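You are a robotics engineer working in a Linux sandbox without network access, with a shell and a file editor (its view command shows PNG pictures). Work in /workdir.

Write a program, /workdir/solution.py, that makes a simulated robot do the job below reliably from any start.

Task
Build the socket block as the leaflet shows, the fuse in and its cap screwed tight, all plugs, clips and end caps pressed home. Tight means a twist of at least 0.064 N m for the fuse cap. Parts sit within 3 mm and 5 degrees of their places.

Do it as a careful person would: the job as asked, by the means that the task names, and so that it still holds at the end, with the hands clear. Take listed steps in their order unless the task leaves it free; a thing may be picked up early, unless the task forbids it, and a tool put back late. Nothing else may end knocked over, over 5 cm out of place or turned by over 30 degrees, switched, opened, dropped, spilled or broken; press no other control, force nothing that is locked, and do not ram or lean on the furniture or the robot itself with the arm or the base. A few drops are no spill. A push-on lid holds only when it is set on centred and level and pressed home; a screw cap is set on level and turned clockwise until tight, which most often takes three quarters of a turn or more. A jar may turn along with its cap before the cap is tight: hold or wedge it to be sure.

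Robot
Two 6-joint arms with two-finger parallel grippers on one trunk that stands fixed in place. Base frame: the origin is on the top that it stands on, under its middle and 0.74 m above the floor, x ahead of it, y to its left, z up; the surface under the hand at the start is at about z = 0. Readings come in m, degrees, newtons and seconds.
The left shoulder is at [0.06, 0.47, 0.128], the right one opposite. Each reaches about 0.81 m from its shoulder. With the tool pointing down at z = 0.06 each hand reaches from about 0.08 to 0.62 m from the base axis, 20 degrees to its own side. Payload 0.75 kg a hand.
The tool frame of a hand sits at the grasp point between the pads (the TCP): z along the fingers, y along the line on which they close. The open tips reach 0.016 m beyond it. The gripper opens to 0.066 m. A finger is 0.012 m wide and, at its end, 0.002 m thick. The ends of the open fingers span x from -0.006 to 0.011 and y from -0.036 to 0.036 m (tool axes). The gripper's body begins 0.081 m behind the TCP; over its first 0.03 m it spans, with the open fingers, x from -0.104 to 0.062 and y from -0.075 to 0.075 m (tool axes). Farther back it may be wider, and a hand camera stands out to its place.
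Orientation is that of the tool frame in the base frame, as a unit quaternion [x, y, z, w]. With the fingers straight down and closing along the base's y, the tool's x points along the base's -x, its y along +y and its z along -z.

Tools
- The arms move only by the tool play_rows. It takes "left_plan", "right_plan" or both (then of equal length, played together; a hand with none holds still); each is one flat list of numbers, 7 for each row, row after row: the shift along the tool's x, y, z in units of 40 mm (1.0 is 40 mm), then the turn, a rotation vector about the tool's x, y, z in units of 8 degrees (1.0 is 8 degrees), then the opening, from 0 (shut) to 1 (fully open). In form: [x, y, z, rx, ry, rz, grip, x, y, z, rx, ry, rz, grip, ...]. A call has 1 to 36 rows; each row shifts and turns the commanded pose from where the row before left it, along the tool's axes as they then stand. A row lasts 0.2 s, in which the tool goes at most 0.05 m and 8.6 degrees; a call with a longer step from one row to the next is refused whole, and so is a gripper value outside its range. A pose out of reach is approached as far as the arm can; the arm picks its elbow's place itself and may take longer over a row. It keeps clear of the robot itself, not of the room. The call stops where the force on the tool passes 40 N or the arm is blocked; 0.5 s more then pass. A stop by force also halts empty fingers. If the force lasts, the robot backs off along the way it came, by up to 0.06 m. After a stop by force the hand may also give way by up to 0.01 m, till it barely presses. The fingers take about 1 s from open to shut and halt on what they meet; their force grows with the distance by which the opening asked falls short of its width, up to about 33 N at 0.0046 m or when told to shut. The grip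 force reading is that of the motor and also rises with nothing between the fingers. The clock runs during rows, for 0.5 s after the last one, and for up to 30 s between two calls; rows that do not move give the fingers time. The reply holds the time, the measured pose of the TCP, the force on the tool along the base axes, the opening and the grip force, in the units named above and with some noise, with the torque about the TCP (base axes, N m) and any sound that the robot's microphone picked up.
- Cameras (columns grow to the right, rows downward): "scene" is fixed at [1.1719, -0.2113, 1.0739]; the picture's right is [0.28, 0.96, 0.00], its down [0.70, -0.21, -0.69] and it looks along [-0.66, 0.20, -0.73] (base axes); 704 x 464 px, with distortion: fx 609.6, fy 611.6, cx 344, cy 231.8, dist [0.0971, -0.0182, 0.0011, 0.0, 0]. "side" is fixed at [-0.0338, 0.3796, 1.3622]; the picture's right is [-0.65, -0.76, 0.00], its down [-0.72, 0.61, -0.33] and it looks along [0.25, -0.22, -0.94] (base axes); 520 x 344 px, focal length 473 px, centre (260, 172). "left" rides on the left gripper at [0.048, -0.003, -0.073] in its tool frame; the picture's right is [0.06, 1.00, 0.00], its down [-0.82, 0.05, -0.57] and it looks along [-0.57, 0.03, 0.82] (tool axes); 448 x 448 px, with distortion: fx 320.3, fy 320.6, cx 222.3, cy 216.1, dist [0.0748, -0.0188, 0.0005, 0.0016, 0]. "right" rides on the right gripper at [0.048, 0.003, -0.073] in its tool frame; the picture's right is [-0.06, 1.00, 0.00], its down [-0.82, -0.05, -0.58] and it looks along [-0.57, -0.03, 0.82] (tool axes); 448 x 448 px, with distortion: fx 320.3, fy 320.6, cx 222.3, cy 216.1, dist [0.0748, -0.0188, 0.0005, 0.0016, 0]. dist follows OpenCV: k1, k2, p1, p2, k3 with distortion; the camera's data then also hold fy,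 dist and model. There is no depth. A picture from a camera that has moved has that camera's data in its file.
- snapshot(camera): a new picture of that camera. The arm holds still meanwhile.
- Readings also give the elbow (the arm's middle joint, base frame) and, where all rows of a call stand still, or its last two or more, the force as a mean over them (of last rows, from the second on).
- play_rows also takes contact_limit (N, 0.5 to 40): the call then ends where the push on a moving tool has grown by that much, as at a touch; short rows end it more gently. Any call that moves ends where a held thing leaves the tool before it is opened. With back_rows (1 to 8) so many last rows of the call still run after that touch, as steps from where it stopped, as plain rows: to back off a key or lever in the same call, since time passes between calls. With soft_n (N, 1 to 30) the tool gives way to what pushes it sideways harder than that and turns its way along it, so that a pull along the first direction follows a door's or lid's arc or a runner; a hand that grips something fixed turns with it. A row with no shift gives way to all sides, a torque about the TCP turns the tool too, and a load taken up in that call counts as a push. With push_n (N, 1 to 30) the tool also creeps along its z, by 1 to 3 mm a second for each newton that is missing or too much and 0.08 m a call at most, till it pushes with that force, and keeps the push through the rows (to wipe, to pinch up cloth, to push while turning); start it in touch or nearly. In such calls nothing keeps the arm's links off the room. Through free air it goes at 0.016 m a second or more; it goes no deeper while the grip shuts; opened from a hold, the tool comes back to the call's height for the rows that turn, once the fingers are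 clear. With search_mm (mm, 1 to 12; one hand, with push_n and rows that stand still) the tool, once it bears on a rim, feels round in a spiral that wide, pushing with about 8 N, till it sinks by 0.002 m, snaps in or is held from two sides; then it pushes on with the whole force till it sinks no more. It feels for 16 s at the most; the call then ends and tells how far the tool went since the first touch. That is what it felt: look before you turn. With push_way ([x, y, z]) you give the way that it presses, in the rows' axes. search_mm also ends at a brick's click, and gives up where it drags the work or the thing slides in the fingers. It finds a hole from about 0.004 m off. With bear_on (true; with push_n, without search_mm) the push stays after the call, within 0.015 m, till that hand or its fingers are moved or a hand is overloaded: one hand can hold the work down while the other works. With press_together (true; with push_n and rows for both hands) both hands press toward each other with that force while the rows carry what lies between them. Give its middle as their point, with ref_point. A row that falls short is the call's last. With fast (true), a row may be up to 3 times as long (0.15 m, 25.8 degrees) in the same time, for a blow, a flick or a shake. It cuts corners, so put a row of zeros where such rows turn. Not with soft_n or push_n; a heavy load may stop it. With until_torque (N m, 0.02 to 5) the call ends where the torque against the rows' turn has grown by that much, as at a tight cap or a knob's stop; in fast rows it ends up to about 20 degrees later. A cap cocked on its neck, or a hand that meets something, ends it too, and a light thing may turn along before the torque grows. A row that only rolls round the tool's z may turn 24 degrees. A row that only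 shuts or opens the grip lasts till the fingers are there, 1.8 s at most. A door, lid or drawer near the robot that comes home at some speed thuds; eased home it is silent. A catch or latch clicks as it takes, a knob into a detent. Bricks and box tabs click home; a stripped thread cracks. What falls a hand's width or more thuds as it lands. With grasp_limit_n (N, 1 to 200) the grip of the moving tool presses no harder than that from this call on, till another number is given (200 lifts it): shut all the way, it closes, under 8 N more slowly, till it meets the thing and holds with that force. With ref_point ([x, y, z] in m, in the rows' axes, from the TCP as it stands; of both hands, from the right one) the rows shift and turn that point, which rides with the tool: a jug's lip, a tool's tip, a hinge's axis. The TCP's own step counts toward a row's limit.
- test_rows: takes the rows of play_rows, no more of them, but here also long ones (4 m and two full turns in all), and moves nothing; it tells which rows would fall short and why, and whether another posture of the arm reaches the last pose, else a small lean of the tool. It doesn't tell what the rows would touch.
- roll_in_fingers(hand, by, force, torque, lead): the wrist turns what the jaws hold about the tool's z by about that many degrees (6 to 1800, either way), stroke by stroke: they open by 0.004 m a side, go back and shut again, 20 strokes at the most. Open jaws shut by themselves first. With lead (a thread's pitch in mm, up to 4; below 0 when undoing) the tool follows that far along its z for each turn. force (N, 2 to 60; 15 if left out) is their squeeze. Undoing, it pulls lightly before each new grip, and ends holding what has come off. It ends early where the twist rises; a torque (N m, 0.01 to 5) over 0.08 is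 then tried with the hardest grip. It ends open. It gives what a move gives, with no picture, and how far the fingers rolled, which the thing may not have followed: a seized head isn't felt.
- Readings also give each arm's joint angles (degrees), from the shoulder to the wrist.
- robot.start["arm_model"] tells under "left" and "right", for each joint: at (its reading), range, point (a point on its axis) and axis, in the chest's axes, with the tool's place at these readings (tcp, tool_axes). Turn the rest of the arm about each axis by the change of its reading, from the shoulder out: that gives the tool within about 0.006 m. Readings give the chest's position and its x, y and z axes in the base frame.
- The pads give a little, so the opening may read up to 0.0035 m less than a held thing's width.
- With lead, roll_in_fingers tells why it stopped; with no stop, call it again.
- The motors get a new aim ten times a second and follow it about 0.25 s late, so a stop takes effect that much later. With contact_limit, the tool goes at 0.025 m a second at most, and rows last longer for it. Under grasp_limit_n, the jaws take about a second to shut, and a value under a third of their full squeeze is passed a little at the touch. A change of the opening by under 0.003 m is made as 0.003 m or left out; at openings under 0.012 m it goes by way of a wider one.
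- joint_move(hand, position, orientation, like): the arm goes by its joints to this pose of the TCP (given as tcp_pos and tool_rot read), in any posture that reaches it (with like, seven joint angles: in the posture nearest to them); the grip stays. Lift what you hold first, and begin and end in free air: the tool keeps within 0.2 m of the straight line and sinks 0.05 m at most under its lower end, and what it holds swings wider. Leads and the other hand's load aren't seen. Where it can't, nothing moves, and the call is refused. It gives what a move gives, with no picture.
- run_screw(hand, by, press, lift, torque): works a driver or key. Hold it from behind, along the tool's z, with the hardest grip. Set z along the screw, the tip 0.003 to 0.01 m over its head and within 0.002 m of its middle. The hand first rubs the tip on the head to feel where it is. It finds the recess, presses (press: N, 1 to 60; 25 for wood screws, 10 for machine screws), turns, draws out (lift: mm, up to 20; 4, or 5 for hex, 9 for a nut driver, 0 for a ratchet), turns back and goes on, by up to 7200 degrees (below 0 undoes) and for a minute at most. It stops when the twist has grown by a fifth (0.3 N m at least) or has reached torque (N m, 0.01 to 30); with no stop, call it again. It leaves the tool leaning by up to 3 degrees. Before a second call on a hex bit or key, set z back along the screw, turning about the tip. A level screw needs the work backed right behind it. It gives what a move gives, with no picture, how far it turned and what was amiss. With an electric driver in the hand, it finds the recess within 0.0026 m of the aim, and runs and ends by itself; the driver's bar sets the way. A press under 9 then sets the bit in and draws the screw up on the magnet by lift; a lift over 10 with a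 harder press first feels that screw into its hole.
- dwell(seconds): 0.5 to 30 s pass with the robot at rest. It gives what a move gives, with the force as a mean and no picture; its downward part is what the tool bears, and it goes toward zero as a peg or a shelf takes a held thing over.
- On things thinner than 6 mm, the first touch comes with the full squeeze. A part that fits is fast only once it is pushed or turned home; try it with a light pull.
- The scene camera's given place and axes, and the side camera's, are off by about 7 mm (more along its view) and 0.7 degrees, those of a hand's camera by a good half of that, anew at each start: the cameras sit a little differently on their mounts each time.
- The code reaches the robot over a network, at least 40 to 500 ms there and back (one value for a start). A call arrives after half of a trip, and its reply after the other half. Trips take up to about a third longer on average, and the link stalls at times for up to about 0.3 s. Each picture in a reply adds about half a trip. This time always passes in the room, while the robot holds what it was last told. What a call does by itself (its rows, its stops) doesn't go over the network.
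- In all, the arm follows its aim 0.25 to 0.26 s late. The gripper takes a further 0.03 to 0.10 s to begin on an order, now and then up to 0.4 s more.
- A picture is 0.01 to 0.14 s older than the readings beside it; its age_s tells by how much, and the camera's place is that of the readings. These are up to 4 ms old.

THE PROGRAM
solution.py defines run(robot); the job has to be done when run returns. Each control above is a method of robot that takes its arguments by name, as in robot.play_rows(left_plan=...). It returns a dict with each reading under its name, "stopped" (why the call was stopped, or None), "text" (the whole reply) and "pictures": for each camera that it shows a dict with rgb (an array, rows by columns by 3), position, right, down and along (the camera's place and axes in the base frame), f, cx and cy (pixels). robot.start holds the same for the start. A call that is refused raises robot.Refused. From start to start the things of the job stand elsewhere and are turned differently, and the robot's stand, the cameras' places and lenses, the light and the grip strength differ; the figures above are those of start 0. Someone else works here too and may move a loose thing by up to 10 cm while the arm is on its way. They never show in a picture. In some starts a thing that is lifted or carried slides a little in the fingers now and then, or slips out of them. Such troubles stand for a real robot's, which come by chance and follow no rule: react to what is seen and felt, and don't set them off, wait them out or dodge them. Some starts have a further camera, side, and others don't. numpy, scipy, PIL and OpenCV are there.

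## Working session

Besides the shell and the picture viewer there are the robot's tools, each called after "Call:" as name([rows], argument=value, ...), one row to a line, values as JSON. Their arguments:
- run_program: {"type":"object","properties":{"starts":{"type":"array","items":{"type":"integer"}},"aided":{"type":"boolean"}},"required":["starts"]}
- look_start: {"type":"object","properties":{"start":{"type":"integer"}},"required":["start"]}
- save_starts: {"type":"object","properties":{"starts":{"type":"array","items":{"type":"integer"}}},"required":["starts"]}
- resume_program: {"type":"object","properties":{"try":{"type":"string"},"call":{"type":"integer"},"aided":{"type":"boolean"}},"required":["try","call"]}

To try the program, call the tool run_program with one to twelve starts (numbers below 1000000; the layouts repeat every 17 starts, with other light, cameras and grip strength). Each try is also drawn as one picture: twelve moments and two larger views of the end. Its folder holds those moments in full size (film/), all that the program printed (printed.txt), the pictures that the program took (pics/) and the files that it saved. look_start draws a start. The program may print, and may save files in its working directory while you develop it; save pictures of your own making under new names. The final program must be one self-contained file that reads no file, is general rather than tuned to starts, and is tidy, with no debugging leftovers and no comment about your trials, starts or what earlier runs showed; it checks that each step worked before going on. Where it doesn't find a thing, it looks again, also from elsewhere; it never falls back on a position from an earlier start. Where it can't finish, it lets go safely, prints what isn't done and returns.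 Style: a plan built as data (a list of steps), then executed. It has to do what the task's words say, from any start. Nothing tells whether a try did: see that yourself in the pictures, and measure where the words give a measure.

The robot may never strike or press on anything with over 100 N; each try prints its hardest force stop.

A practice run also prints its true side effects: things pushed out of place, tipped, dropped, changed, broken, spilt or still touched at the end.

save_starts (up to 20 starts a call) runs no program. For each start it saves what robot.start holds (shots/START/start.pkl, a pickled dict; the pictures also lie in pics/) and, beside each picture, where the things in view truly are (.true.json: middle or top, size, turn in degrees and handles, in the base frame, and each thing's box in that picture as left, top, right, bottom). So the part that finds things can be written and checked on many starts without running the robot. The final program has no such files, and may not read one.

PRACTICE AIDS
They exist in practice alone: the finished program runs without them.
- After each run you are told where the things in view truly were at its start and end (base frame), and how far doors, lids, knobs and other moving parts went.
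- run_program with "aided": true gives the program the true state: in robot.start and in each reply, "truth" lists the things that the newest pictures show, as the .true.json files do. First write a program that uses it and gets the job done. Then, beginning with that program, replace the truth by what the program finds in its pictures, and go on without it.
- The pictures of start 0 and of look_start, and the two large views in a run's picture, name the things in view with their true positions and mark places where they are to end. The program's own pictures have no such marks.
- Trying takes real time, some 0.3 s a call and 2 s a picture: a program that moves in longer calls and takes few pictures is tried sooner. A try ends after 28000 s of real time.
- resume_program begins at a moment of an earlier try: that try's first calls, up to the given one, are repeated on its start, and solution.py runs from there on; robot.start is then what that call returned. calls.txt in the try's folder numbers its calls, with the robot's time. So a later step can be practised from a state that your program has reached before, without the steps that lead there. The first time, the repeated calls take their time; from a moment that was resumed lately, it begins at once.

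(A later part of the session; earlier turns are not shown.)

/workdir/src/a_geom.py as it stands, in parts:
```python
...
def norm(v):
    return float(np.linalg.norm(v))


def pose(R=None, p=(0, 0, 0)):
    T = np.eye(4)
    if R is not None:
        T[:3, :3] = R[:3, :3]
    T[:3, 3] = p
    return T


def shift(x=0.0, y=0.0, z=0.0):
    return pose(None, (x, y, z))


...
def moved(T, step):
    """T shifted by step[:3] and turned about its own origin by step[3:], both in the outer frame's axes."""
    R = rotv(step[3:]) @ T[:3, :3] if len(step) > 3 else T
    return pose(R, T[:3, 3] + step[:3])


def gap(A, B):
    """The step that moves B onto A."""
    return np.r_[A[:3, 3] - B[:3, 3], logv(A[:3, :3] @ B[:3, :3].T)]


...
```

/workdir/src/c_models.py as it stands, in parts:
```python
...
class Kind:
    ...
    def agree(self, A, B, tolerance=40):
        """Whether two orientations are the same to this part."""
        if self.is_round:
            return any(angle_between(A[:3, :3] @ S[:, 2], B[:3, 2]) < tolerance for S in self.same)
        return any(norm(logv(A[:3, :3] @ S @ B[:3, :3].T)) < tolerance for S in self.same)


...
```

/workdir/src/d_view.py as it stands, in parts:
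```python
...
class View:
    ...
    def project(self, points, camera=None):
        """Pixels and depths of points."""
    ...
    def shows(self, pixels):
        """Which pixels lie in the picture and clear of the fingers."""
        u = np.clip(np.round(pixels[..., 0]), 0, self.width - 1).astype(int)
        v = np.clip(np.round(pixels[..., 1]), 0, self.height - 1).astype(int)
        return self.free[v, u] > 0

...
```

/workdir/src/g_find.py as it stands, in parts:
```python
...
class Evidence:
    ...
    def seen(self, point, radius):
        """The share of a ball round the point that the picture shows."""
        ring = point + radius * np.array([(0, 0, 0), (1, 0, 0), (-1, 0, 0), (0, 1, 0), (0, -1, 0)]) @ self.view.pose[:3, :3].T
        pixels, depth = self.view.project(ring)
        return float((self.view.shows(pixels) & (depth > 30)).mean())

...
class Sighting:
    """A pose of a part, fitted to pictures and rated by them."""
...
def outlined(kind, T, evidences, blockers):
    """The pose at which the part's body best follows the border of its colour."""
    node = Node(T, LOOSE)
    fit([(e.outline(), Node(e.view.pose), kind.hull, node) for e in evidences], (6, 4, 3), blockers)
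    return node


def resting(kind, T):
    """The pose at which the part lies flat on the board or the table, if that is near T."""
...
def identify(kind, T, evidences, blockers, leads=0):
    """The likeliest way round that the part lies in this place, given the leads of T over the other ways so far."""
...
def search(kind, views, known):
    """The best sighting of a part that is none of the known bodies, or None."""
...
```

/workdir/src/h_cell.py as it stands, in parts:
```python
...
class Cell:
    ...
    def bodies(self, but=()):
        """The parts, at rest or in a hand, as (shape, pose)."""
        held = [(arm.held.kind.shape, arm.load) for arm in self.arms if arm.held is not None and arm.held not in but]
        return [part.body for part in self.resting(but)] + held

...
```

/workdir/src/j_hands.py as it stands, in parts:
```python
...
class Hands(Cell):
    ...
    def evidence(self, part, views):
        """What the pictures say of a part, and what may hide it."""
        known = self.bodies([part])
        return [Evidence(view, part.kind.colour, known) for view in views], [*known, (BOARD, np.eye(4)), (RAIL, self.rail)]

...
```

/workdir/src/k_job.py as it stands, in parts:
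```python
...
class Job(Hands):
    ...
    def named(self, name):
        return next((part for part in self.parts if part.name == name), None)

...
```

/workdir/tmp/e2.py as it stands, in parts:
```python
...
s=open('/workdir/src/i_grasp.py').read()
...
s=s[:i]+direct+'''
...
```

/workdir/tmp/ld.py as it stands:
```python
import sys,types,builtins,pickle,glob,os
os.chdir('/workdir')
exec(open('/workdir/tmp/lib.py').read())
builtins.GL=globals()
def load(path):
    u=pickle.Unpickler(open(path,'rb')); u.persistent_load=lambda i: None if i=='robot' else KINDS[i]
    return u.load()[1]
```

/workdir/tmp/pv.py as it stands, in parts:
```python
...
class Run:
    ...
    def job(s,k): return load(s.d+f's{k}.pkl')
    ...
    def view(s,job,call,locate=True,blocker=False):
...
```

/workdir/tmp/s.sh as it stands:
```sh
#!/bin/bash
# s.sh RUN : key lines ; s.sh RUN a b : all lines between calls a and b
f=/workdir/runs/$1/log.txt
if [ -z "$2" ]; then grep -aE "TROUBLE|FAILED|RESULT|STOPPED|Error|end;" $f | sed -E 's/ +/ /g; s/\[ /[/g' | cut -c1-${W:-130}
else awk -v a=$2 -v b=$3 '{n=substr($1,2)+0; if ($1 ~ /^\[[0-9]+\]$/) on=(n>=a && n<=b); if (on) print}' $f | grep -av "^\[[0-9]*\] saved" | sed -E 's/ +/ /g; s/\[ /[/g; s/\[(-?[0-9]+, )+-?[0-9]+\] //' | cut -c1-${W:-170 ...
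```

View /workdir/tmp/a.png

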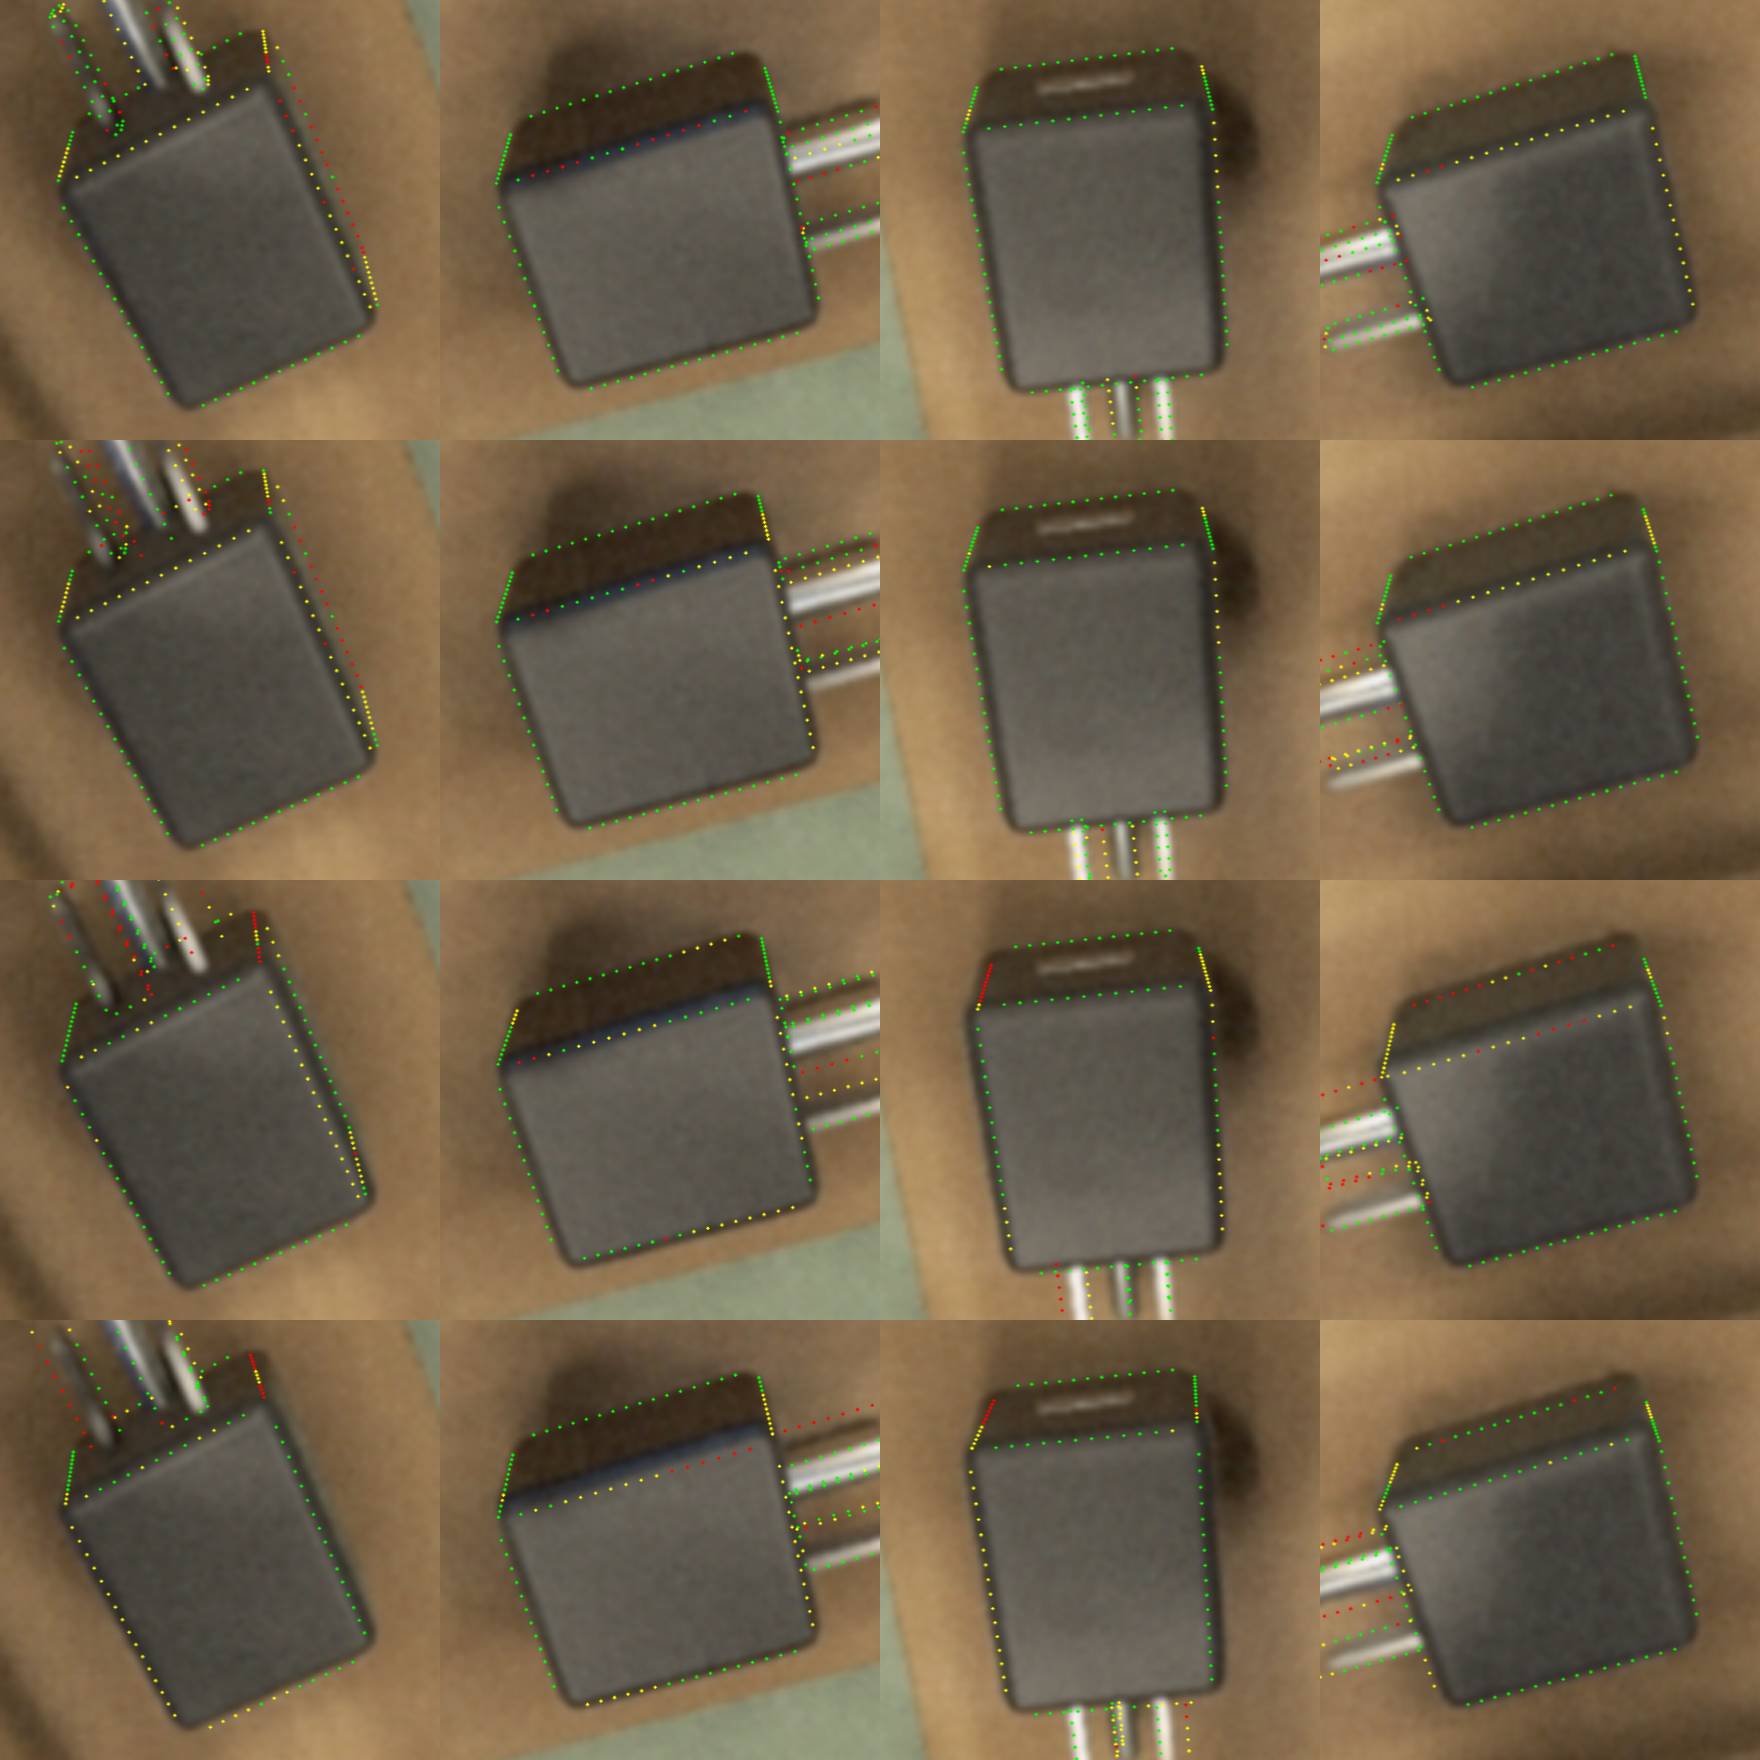

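```bash
cd /workdir && export OMP_NUM_THREADS=1 && W=150 tmp/s.sh 027_start35 1268 1299; cat > tmp/d3.py <<'EOF'
exec(open('/workdir/tmp/pv.py').read())
r=Run('027_start35'); job=r.job(13)
part=job.named('phone charger')
cs=[c for c in r.pics if 1288<c<=1298]; print(cs)
vs=[r.view(job,c) for c in cs]
part.T=None; f=search(part.kind,vs,job.bodies()); print(f); part.T=f.T
ev,bl=job.evidence(part,vs)
for k,R in enumerate(part.kind.lookalikes):
    T=resting(part.kind,f.T@pose(R))
    if T is None: continue
    leads=np.full(24,13.); leads[0]=0
    g=identify(part.kind,T,ev,bl,leads); print(k,np.round(gap(g.T,f.T)),g)
EOF
python3 tmp/d3.py
```

```text
[1270] measure red outlet [-0.12 -0.97 -0.03 -0.01 -0.12 0.01] edges 0.87/194 at [-0.59 -24.16 37.84] -90.1 rail [-0.99 0.73 0.07]
[1275] confirm phone charger [-0.06 0. 0.02 0. -0.01 0.11] <fill 0.47 edges 0.78/162 q 2.03 lead 18>
[1275] plan phone charger 10.1 [('pick', 'left', 0), ('put', 'left', 0), ('pick', 'right', 15), ('pass', 'right', 40), ('fit', 'left', 0)]
[1277] before grasp phone charger [0.2 0.22 -0.09 -0.26 0.67 -0.05] <fill 0.62 edges 0.94/88 q 2.49 lead 0> <cam 0.91/52 ok 1.5>
[1280] at grasp phone charger [0.16 0.52 -0.42 0.03 0.2 -0.06] sweep 7.0 width 46.0
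[1281] closed 31.0 of 31.8 [0.34 0.72 0.16 0.16 0.11 -0.18]
[1283] inspect 1 phone charger [0.28 0.06 -1.21 -0.03 0.34 0.05] share 0.94 of 82 lead 18 width 31.0 <cam 0.95/49 ok 1.2>
[1283] plan phone charger 10.1 [('put', 'left', 0), ('pick', 'right', 15), ('pass', 'right', 40), ('fit', 'left', 0)]
[1286] inspect 1 phone charger [0.45 0.13 -1.32 0.05 -0.63 0.14] share 0.91 of 81 lead 18 width 31.0 <cam 0.70/208 ok 2.0>
[1288] lowered phone charger [-0.34 0.04 -0.45 -0.31 0.05 -0.05]
[1294] confirm phone charger [-0.5 0.07 0.1 0.81 -89.29 0.53] <fill 0.42 edges 0.75/162 q 1.92 lead 3>
[1296] confirm phone charger [-0.48 -0.07 0.02 -0.09 -89.37 1.63] <fill 0.43 edges 0.75/212 q 1.92 lead 0>
[1298] confirm phone charger [-0.49 -0.07 -0.08 -0.07 -89.41 1.48] <fill 0.48 edges 0.73/285 q 1.94 lead 1>
[1298] plan phone charger 6.9 [('pick', 'right', 14), ('pass', 'right', 46), ('fit', 'left', 0)]
[1292, 1294, 1296, 1298]
<fill 0.57 edges 0.82/288 q 2.21 lead 20>
0 [ 0.  0. -0. -0. -0.  0.] <fill 0.57 edges 0.82/288 q 2.21 lead 20>
1 [ 0.  0. -0. -0. -0.  0.] <fill 0.57 edges 0.82/288 q 2.21 lead 20>
2 [ 0.  0. -0. -0. -0.  0.] <fill 0.57 edges 0.82/288 q 2.21 lead 20>
3 [ 0.  0. -0. -0. -0.  0.] <fill 0.57 edges 0.82/288 q 2.21 lead 18>
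4 [-0.  0.  0. -0. -0. -0.] <fill 0.57 edges 0.82/288 q 2.21 lead 20>
5 [-0.  0.  0. -0. -0. -0.] <fill 0.57 edges 0.82/288 q 2.21 lead 20>
6 [-0.  0.  0. -0. -0. -0.] <fill 0.57 edges 0.82/288 q 2.21 lead 20>
7 [-0.  0.  0. -0. -0. -0.] <fill 0.57 edges 0.82/288 q 2.21 lead 20>
8 [ 0.  0. -0.  0.  0. -0.] <fill 0.57 edges 0.82/288 q 2.21 lead 20>
9 [ 0.  0. -0.  0.  0. -0.] <fill 0.57 edges 0.82/288 q 2.21 lead 20>
10 [ 0.  0. -0.  0.  0. -0.] <fill 0.57 edges 0.82/288 q 2.21 lead 20>
11 [ 0.  0. -0.  0.  0. -0.] <fill 0.57 edges 0.82/288 q 2.21 lead 20>
12 [-0.  0.  0. -0. -0. -0.] <fill 0.57 edges 0.82/288 q 2.21 lead 20>
13 [-0.  0.  0. -0. -0. -0.] <fill 0.57 edges 0.82/288 q 2.21 lead 20>
14 [-0.  0.  0. -0. -0. -0.] <fill 0.57 edges 0.82/288 q 2.21 lead 20>
15 [-0.  0.  0. -0. -0. -0.] <fill 0.57 edges 0.82/288 q 2.21 lead 20>
16 [ 0.  0. -0.  0.  0. -0.] <fill 0.57 edges 0.82/288 q 2.21 lead 20>
17 [ 0.  0. -0.  0.  0. -0.] <fill 0.57 edges 0.82/288 q 2.21 lead 20>
18 [ 0.  0. -0.  0.  0. -0.] <fill 0.57 edges 0.82/288 q 2.21 lead 20>
19 [ 0.  0. -0.  0.  0. -0.] <fill 0.57 edges 0.82/288 q 2.21 lead 20>
20 [ 0. -0. -0.  0. -0. -0.] <fill 0.57 edges 0.82/288 q 2.21 lead 20>
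21 [ 0. -0. -0.  0. -0. -0.] <fill 0.57 edges 0.82/288 q 2.21 lead 20>
22 [ 0. -0. -0.  0. -0. -0.] <fill 0.57 edges 0.82/288 q 2.21 lead 20>
23 [ 0. -0. -0.  0. -0. -0.] <fill 0.57 edges 0.82/288 q 2.21 lead 20>
```

```bash
cd /workdir && export OMP_NUM_THREADS=1 && cat > tmp/d3.py <<'EOF'
exec(open('/workdir/tmp/pv.py').read())
r=Run('027_start35'); job=r.job(13)
part=job.named('phone charger')
cs=[c for c in r.pics if 1288<c<=1298]; print(cs)
vs=[r.view(job,c) for c in cs]
part.T=None; f=search(part.kind,vs,job.bodies()); print(f); part.T=f.T
ev,bl=job.evidence(part,vs)
for d in ((0,0,0),(1,0,0),(1.5,0,0),(-1,0,0),(0,1,0),(0,-1,0),(2,0,0),(-2,0,0),(0,2,0),(0,-2,0),(3,0,0),(0,3,0),(4,2,0)):
    T=shift(*d)@f.T
    leads=np.full(24,13.); leads[0]=0
    t=time.time(); g=identify(part.kind,T,ev,bl,leads); print(d,np.round(gap(g.T,f.T),1),g,round(time.time()-t,1))
EOF
python3 tmp/d3.py; grep -n "^def fit" -A62 src/d_view.py
```

```text
[1292, 1294, 1296, 1298]
<fill 0.57 edges 0.82/288 q 2.21 lead 20>
(0, 0, 0) [ 0.  0.  0.  0. -0. -0.] <fill 0.57 edges 0.82/288 q 2.21 lead 20> 0.7
(1, 0, 0) [ 0.   0.   0.   0.  -0.   0.1] <fill 0.57 edges 0.82/288 q 2.21 lead 7> 0.7
(1.5, 0, 0) [  0.9  -0.1  -0.1   0.1 -89.6   1.4] <fill 0.54 edges 0.73/285 q 2.00 lead 2> 0.7
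(-1, 0, 0) [-0. -0. -0.  0.  0. -0.] <fill 0.57 edges 0.82/288 q 2.22 lead 20> 0.7
(0, 1, 0) [-0. -0.  0.  0.  0.  0.] <fill 0.57 edges 0.82/288 q 2.21 lead 20> 0.7
(0, -1, 0) [-0.  0. -0.  0. -0.  0.] <fill 0.57 edges 0.82/288 q 2.21 lead 20> 0.7
(2, 0, 0) [  0.9  -0.1  -0.1   0.1 -89.6   1.5] <fill 0.54 edges 0.73/285 q 2.00 lead 17> 0.7
(-2, 0, 0) [-0.9 -0.1 -0.3 -0.2 89.6 -0.8] <fill 0.50 edges 0.74/271 q 1.97 lead 2> 0.7
(0, 2, 0) [-0.  0. -0. -0.  0. -0.] <fill 0.57 edges 0.82/288 q 2.21 lead 20> 0.7
(0, -2, 0) [-0.  -1.3 -0.   0.   0.  -0. ] <fill 0.55 edges 0.66/287 q 1.87 lead 20> 0.7
(3, 0, 0) [ 2.   0.  -0.1  0.  -0.   1.7] <fill 0.53 edges 0.54/276 q 1.61 lead 10> 0.7
(0, 3, 0) [-0.   1.7 -0.  -0.   0.  -0.1] <fill 0.55 edges 0.65/288 q 1.85 lead 20> 0.6
(4, 2, 0) [ 3.5  1.   3.9 90.   0.  -0.1] <fill 0.58 edges 0.58/161 q 1.74 lead 1> 0.7
151:def fit(terms, spans=(8, 5, 3, 2), blockers=()):
152-    """Lays the edges of bodies on those in pictures. A term is (view, camera node, shape, body node)."""
153-    nodes = list({id(n): n for term in terms for n in (term[1], term[3]) if n.info is not None}.values())
154-    slot = {id(n): slice(6 * i, 6 * i + 6) for i, n in enumerate(nodes)}
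155-    H = np.eye(6 * len(nodes))
156-    for span in (*spans, None):
157-        traces = []
158-        for view, camera, shape, body in terms:
159-            others = [(s, b.T) for v, _, s, b in terms if v is view and s is not shape]
160-            traces.append(Trace(view, camera.T, shape, body.T, [*others, *blockers]).search(span or 3))
161-        for scale in (0.7, 0.4, 0.3) if span and nodes else ():
162-            H, b = np.zeros_like(H), np.zeros(len(H))
163-            for node in nodes:
164-                s = slot[id(node)]
165-                H[s, s] += node.info
166-                b[s] += node.info @ gap(node.prior, node.T)
167-            for trace, (_, camera, _, body) in zip(traces, terms):
168-                miss, by_body, by_camera = trace.equations(camera.T, body.T)
169-                w = trace.weight * trace.strength / (1 + (miss / (scale * span)) ** 2) ** 2 / (0.6 + 0.1 * span * span)
170-                moving = [(slot[id(n)], J) for n, J in ((body, by_body), (camera, by_camera)) if id(n) in slot]
171-                for s, J in moving:
172-                    b[s] -= J.T @ (w * miss)
173-                    for s2, J2 in moving:
174-                        H[s, s2] += (J.T * w) @ J2
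175-            step = np.linalg.solve(H, b)
176-            for node in nodes:
177-                node.T = moved(node.T, step[slot[id(node)]])
178-    cov = np.linalg.inv(H)
179-    for node in {id(n): n for term in terms for n in (term[1], term[3])}.values():
180-        mine = [t for t, term in zip(traces, terms) if node is term[1] or node is term[3]]
181-        node.support, node.expected = sum(t.support() for t in mine), sum(t.weight.sum() for t in mine)
182-        if id(node) in slot:
183-            node.cov = cov[slot[id(node)], slot[id(node)]]
184-    return traces
185-
186-
187-def edge_maps(view, border):
188-    """Edge contrast of the picture in eight directions, widened for a coarse search, with an empty border."""
189-    image = cv2.GaussianBlur(view.image, (0, 0), 0.8)
190-    gx, gy = cv2.Sobel(image, -1, 1, 0) / 4, cv2.Sobel(image, -1, 0, 1) / 4
191-    xx, xy, yy = (gx * gx).sum(2), (gx * gy).sum(2), (gy * gy).sum(2)
192-    contrast = np.minimum(np.sqrt(xx + yy) / (image.mean(2) + 60), 0.2) / 0.2
193-    direction = np.arctan2(2 * xy, xx - yy)
194-    maps = []
195-    for k in range(8):
196-        layer = contrast * np.maximum(np.cos(direction - k * np.pi / 4), 0) ** 3 * view.free
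197-        layer = cv2.GaussianBlur(cv2.dilate(layer.astype(np.float32), np.ones((3, 3))), (0, 0), 1.2)
198-        maps.append(np.pad((layer - 0.7 * cv2.blur(layer, (25, 25))) * view.free, border))
199-    return np.array(maps)
200-
201-
202-def best_shifts(maps, traces, radius, count=1):
203-    """The shifts in pixels that best lay the traces on edge maps with a border of that radius, as (merit, shift)."""
204-    pixels, normal, weight = (np.concatenate([getattr(t, k) for t in traces]) for k in ("pixels", "normal", "weight"))
205-    if weight.sum() < 5:
206-        return []
207-    layer = np.round(np.arctan2(normal[:, 1], normal[:, 0]) * 8 / np.pi).astype(int) % 8
208-    total = np.zeros((2 * radius + 1, 2 * radius + 1), np.float32)
209-    for (u, v), k, w in zip(np.round(pixels).astype(int), layer, weight):
210-        total += w * maps[k, v:v + 2 * radius + 1, u:u + 2 * radius + 1]
211-    out = []
212-    for _ in range(count):
213-        v, u = np.unravel_index(total.argmax(), total.shape)
```

```bash
cd /workdir && export OMP_NUM_THREADS=1 && cat > tmp/d4.py <<'EOF'
exec(open('/workdir/tmp/pv.py').read())
rng=np.random.default_rng(0)
def v0(kind,T,ev,bl): return T
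def v1(kind,T,ev,bl): return Sighting(kind,T,ev,bl,(8,5,3)).T
def v2(kind,T,ev,bl): return max((Sighting(kind,S,ev,bl,sp) for S,sp in ((T,(3,2)),(T,(8,5,3)),(outlined(kind,T,ev,bl).T,(4,3)))),key=lambda s:s.merit).T
res=collections.defaultdict(list)
for name in sys.argv[1:]:
    r=Run(name); step=-1; seen=set()
    for l in r.log:
        m=re.search(r'=== step (-?\d+)',l)
        if m: step=int(m.group(1))
        m=re.match(r'\[(\d+)\] confirm (.*?) \[',l)
        if m and step not in seen and step>=0:
            seen.add(step); c=int(m.group(1)); job=r.job(step-1)
            ps=[p for p in job.parts if p.name==m.group(2) and not p.placed and p.T is not None]
            cs=[k for k in r.pics if k<=c][-2:]; vs=[r.view(job,k) for k in cs]
            if not ps: continue
            part=max(ps,key=lambda p:sum(v.shows(v.project(p.T[:3,3])[0]) for v in vs)); kind=part.kind
            ev,bl=job.evidence(part,vs); ref=identify(kind,part.T,ev,bl); ref=identify(kind,ref.T,ev,bl)
            if ref.quality<1.8: continue
            for _ in range(3):
                T=moved(ref.T,np.r_[rng.normal(0,1.5,2),0,0,0,rng.normal(0,2)])
                leads=np.full(len(kind.lookalikes),13.); leads[0]=0
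                for f in (v0,v1,v2):
                    g=identify(kind,f(kind,T,ev,bl),ev,bl,leads); e=gap(g.T,ref.T)
                    ok=kind.agree(g.T,ref.T) and norm(e[:3])<0.6
                    res[f.__name__].append((ok,g.quality,part.name,kind.agree(g.T,ref.T)))
for k,v in res.items(): print(k,len(v),'ok',sum(x[0] for x in v),'bad accepted',collections.Counter(x[2] for x in v if not x[0] and x[1]>1.9),'wrong way',sum(not x[3] for x in v))
EOF
time (python3 tmp/d4.py 027_start35 027_start31 & python3 tmp/d4.py 027_start33 027_start36; wait)
```

```text
v0 108 ok 62 bad accepted Counter({'red outlet': 4, 'fuse cap': 4, 'pink stick': 3, 'end cap': 2, 'switch module': 2, 'data module': 2, 'phone charger': 2, 'purple stick': 2, 'teal stick': 1}) wrong way 6
v1 108 ok 86 bad accepted Counter({'red outlet': 2, 'pink stick': 2, 'fuse': 2, 'phone charger': 2, 'switch module': 1, 'white outlet': 1, 'teal stick': 1}) wrong way 1
v2 108 ok 96 bad accepted Counter({'red outlet': 2, 'phone charger': 2, 'switch module': 1, 'clip': 1, 'white outlet': 1, 'fuse cap': 1}) wrong way 0
v0 111 ok 63 bad accepted Counter({'end cap': 2, 'phone charger': 2, 'purple stick': 2, 'grey outlet': 2, 'fuse cap': 2, 'teal stick': 2, 'white outlet': 1, 'charger module': 1, 'data module': 1, 'outlet tester': 1, 'clip': 1, 'pink stick': 1}) wrong way 4
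v1 111 ok 98 bad accepted Counter({'end cap': 1, 'data module': 1, 'fuse': 1}) wrong way 1
v2 111 ok 107 bad accepted Counter({'fuse': 1}) wrong way 1
real	0m59.700s
user	1m56.656s
sys	0m0.566s
```

```bash
cd /workdir && export OMP_NUM_THREADS=1 && python3 - <<'EOF'
s=open('/workdir/tmp/d4.py').read()
s=s.replace("res=coll","""def v3(kind,T,ev,bl): return max((Sighting(kind,shift(x,y)@T,ev,bl,(6,4,3,2)) for x in (0,-3,3) for y in (0,-3,3)),key=lambda s:s.merit).T
def v4(kind,T,ev,bl): return max((Sighting(kind,S,ev,bl,(6,4,3,2)) for S in [outlined(kind,T,ev,bl).T]+[shift(x,y)@T for x in (0,-3,3) for y in (0,-3,3)]),key=lambda s:s.merit).T
res=coll""").replace("(v0,v1,v2)","(v2,v3,v4)").replace("ref=identify(kind,part.T,ev,bl);","ref=identify(kind,v4(kind,part.T,ev,bl),ev,bl);")
open('/workdir/tmp/d4.py','w').write(s)
EOF
time (python3 tmp/d4.py 027_start35 027_start31 & python3 tmp/d4.py 027_start33 027_start36; wait)
```

```text
v2 111 ok 108 bad accepted Counter() wrong way 0
v3 111 ok 107 bad accepted Counter({'fuse': 3}) wrong way 0
v4 111 ok 107 bad accepted Counter({'fuse': 3}) wrong way 0
v2 111 ok 100 bad accepted Counter({'end cap': 3, 'switch module': 1, 'red outlet': 1, 'grey outlet': 1, 'clip': 1, 'purple stick': 1}) wrong way 0
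v3 111 ok 106 bad accepted Counter({'end cap': 3}) wrong way 0
v4 111 ok 108 bad accepted Counter({'end cap': 3}) wrong way 0
real	1m51.851s
user	3m35.679s
sys	0m0.444s
```

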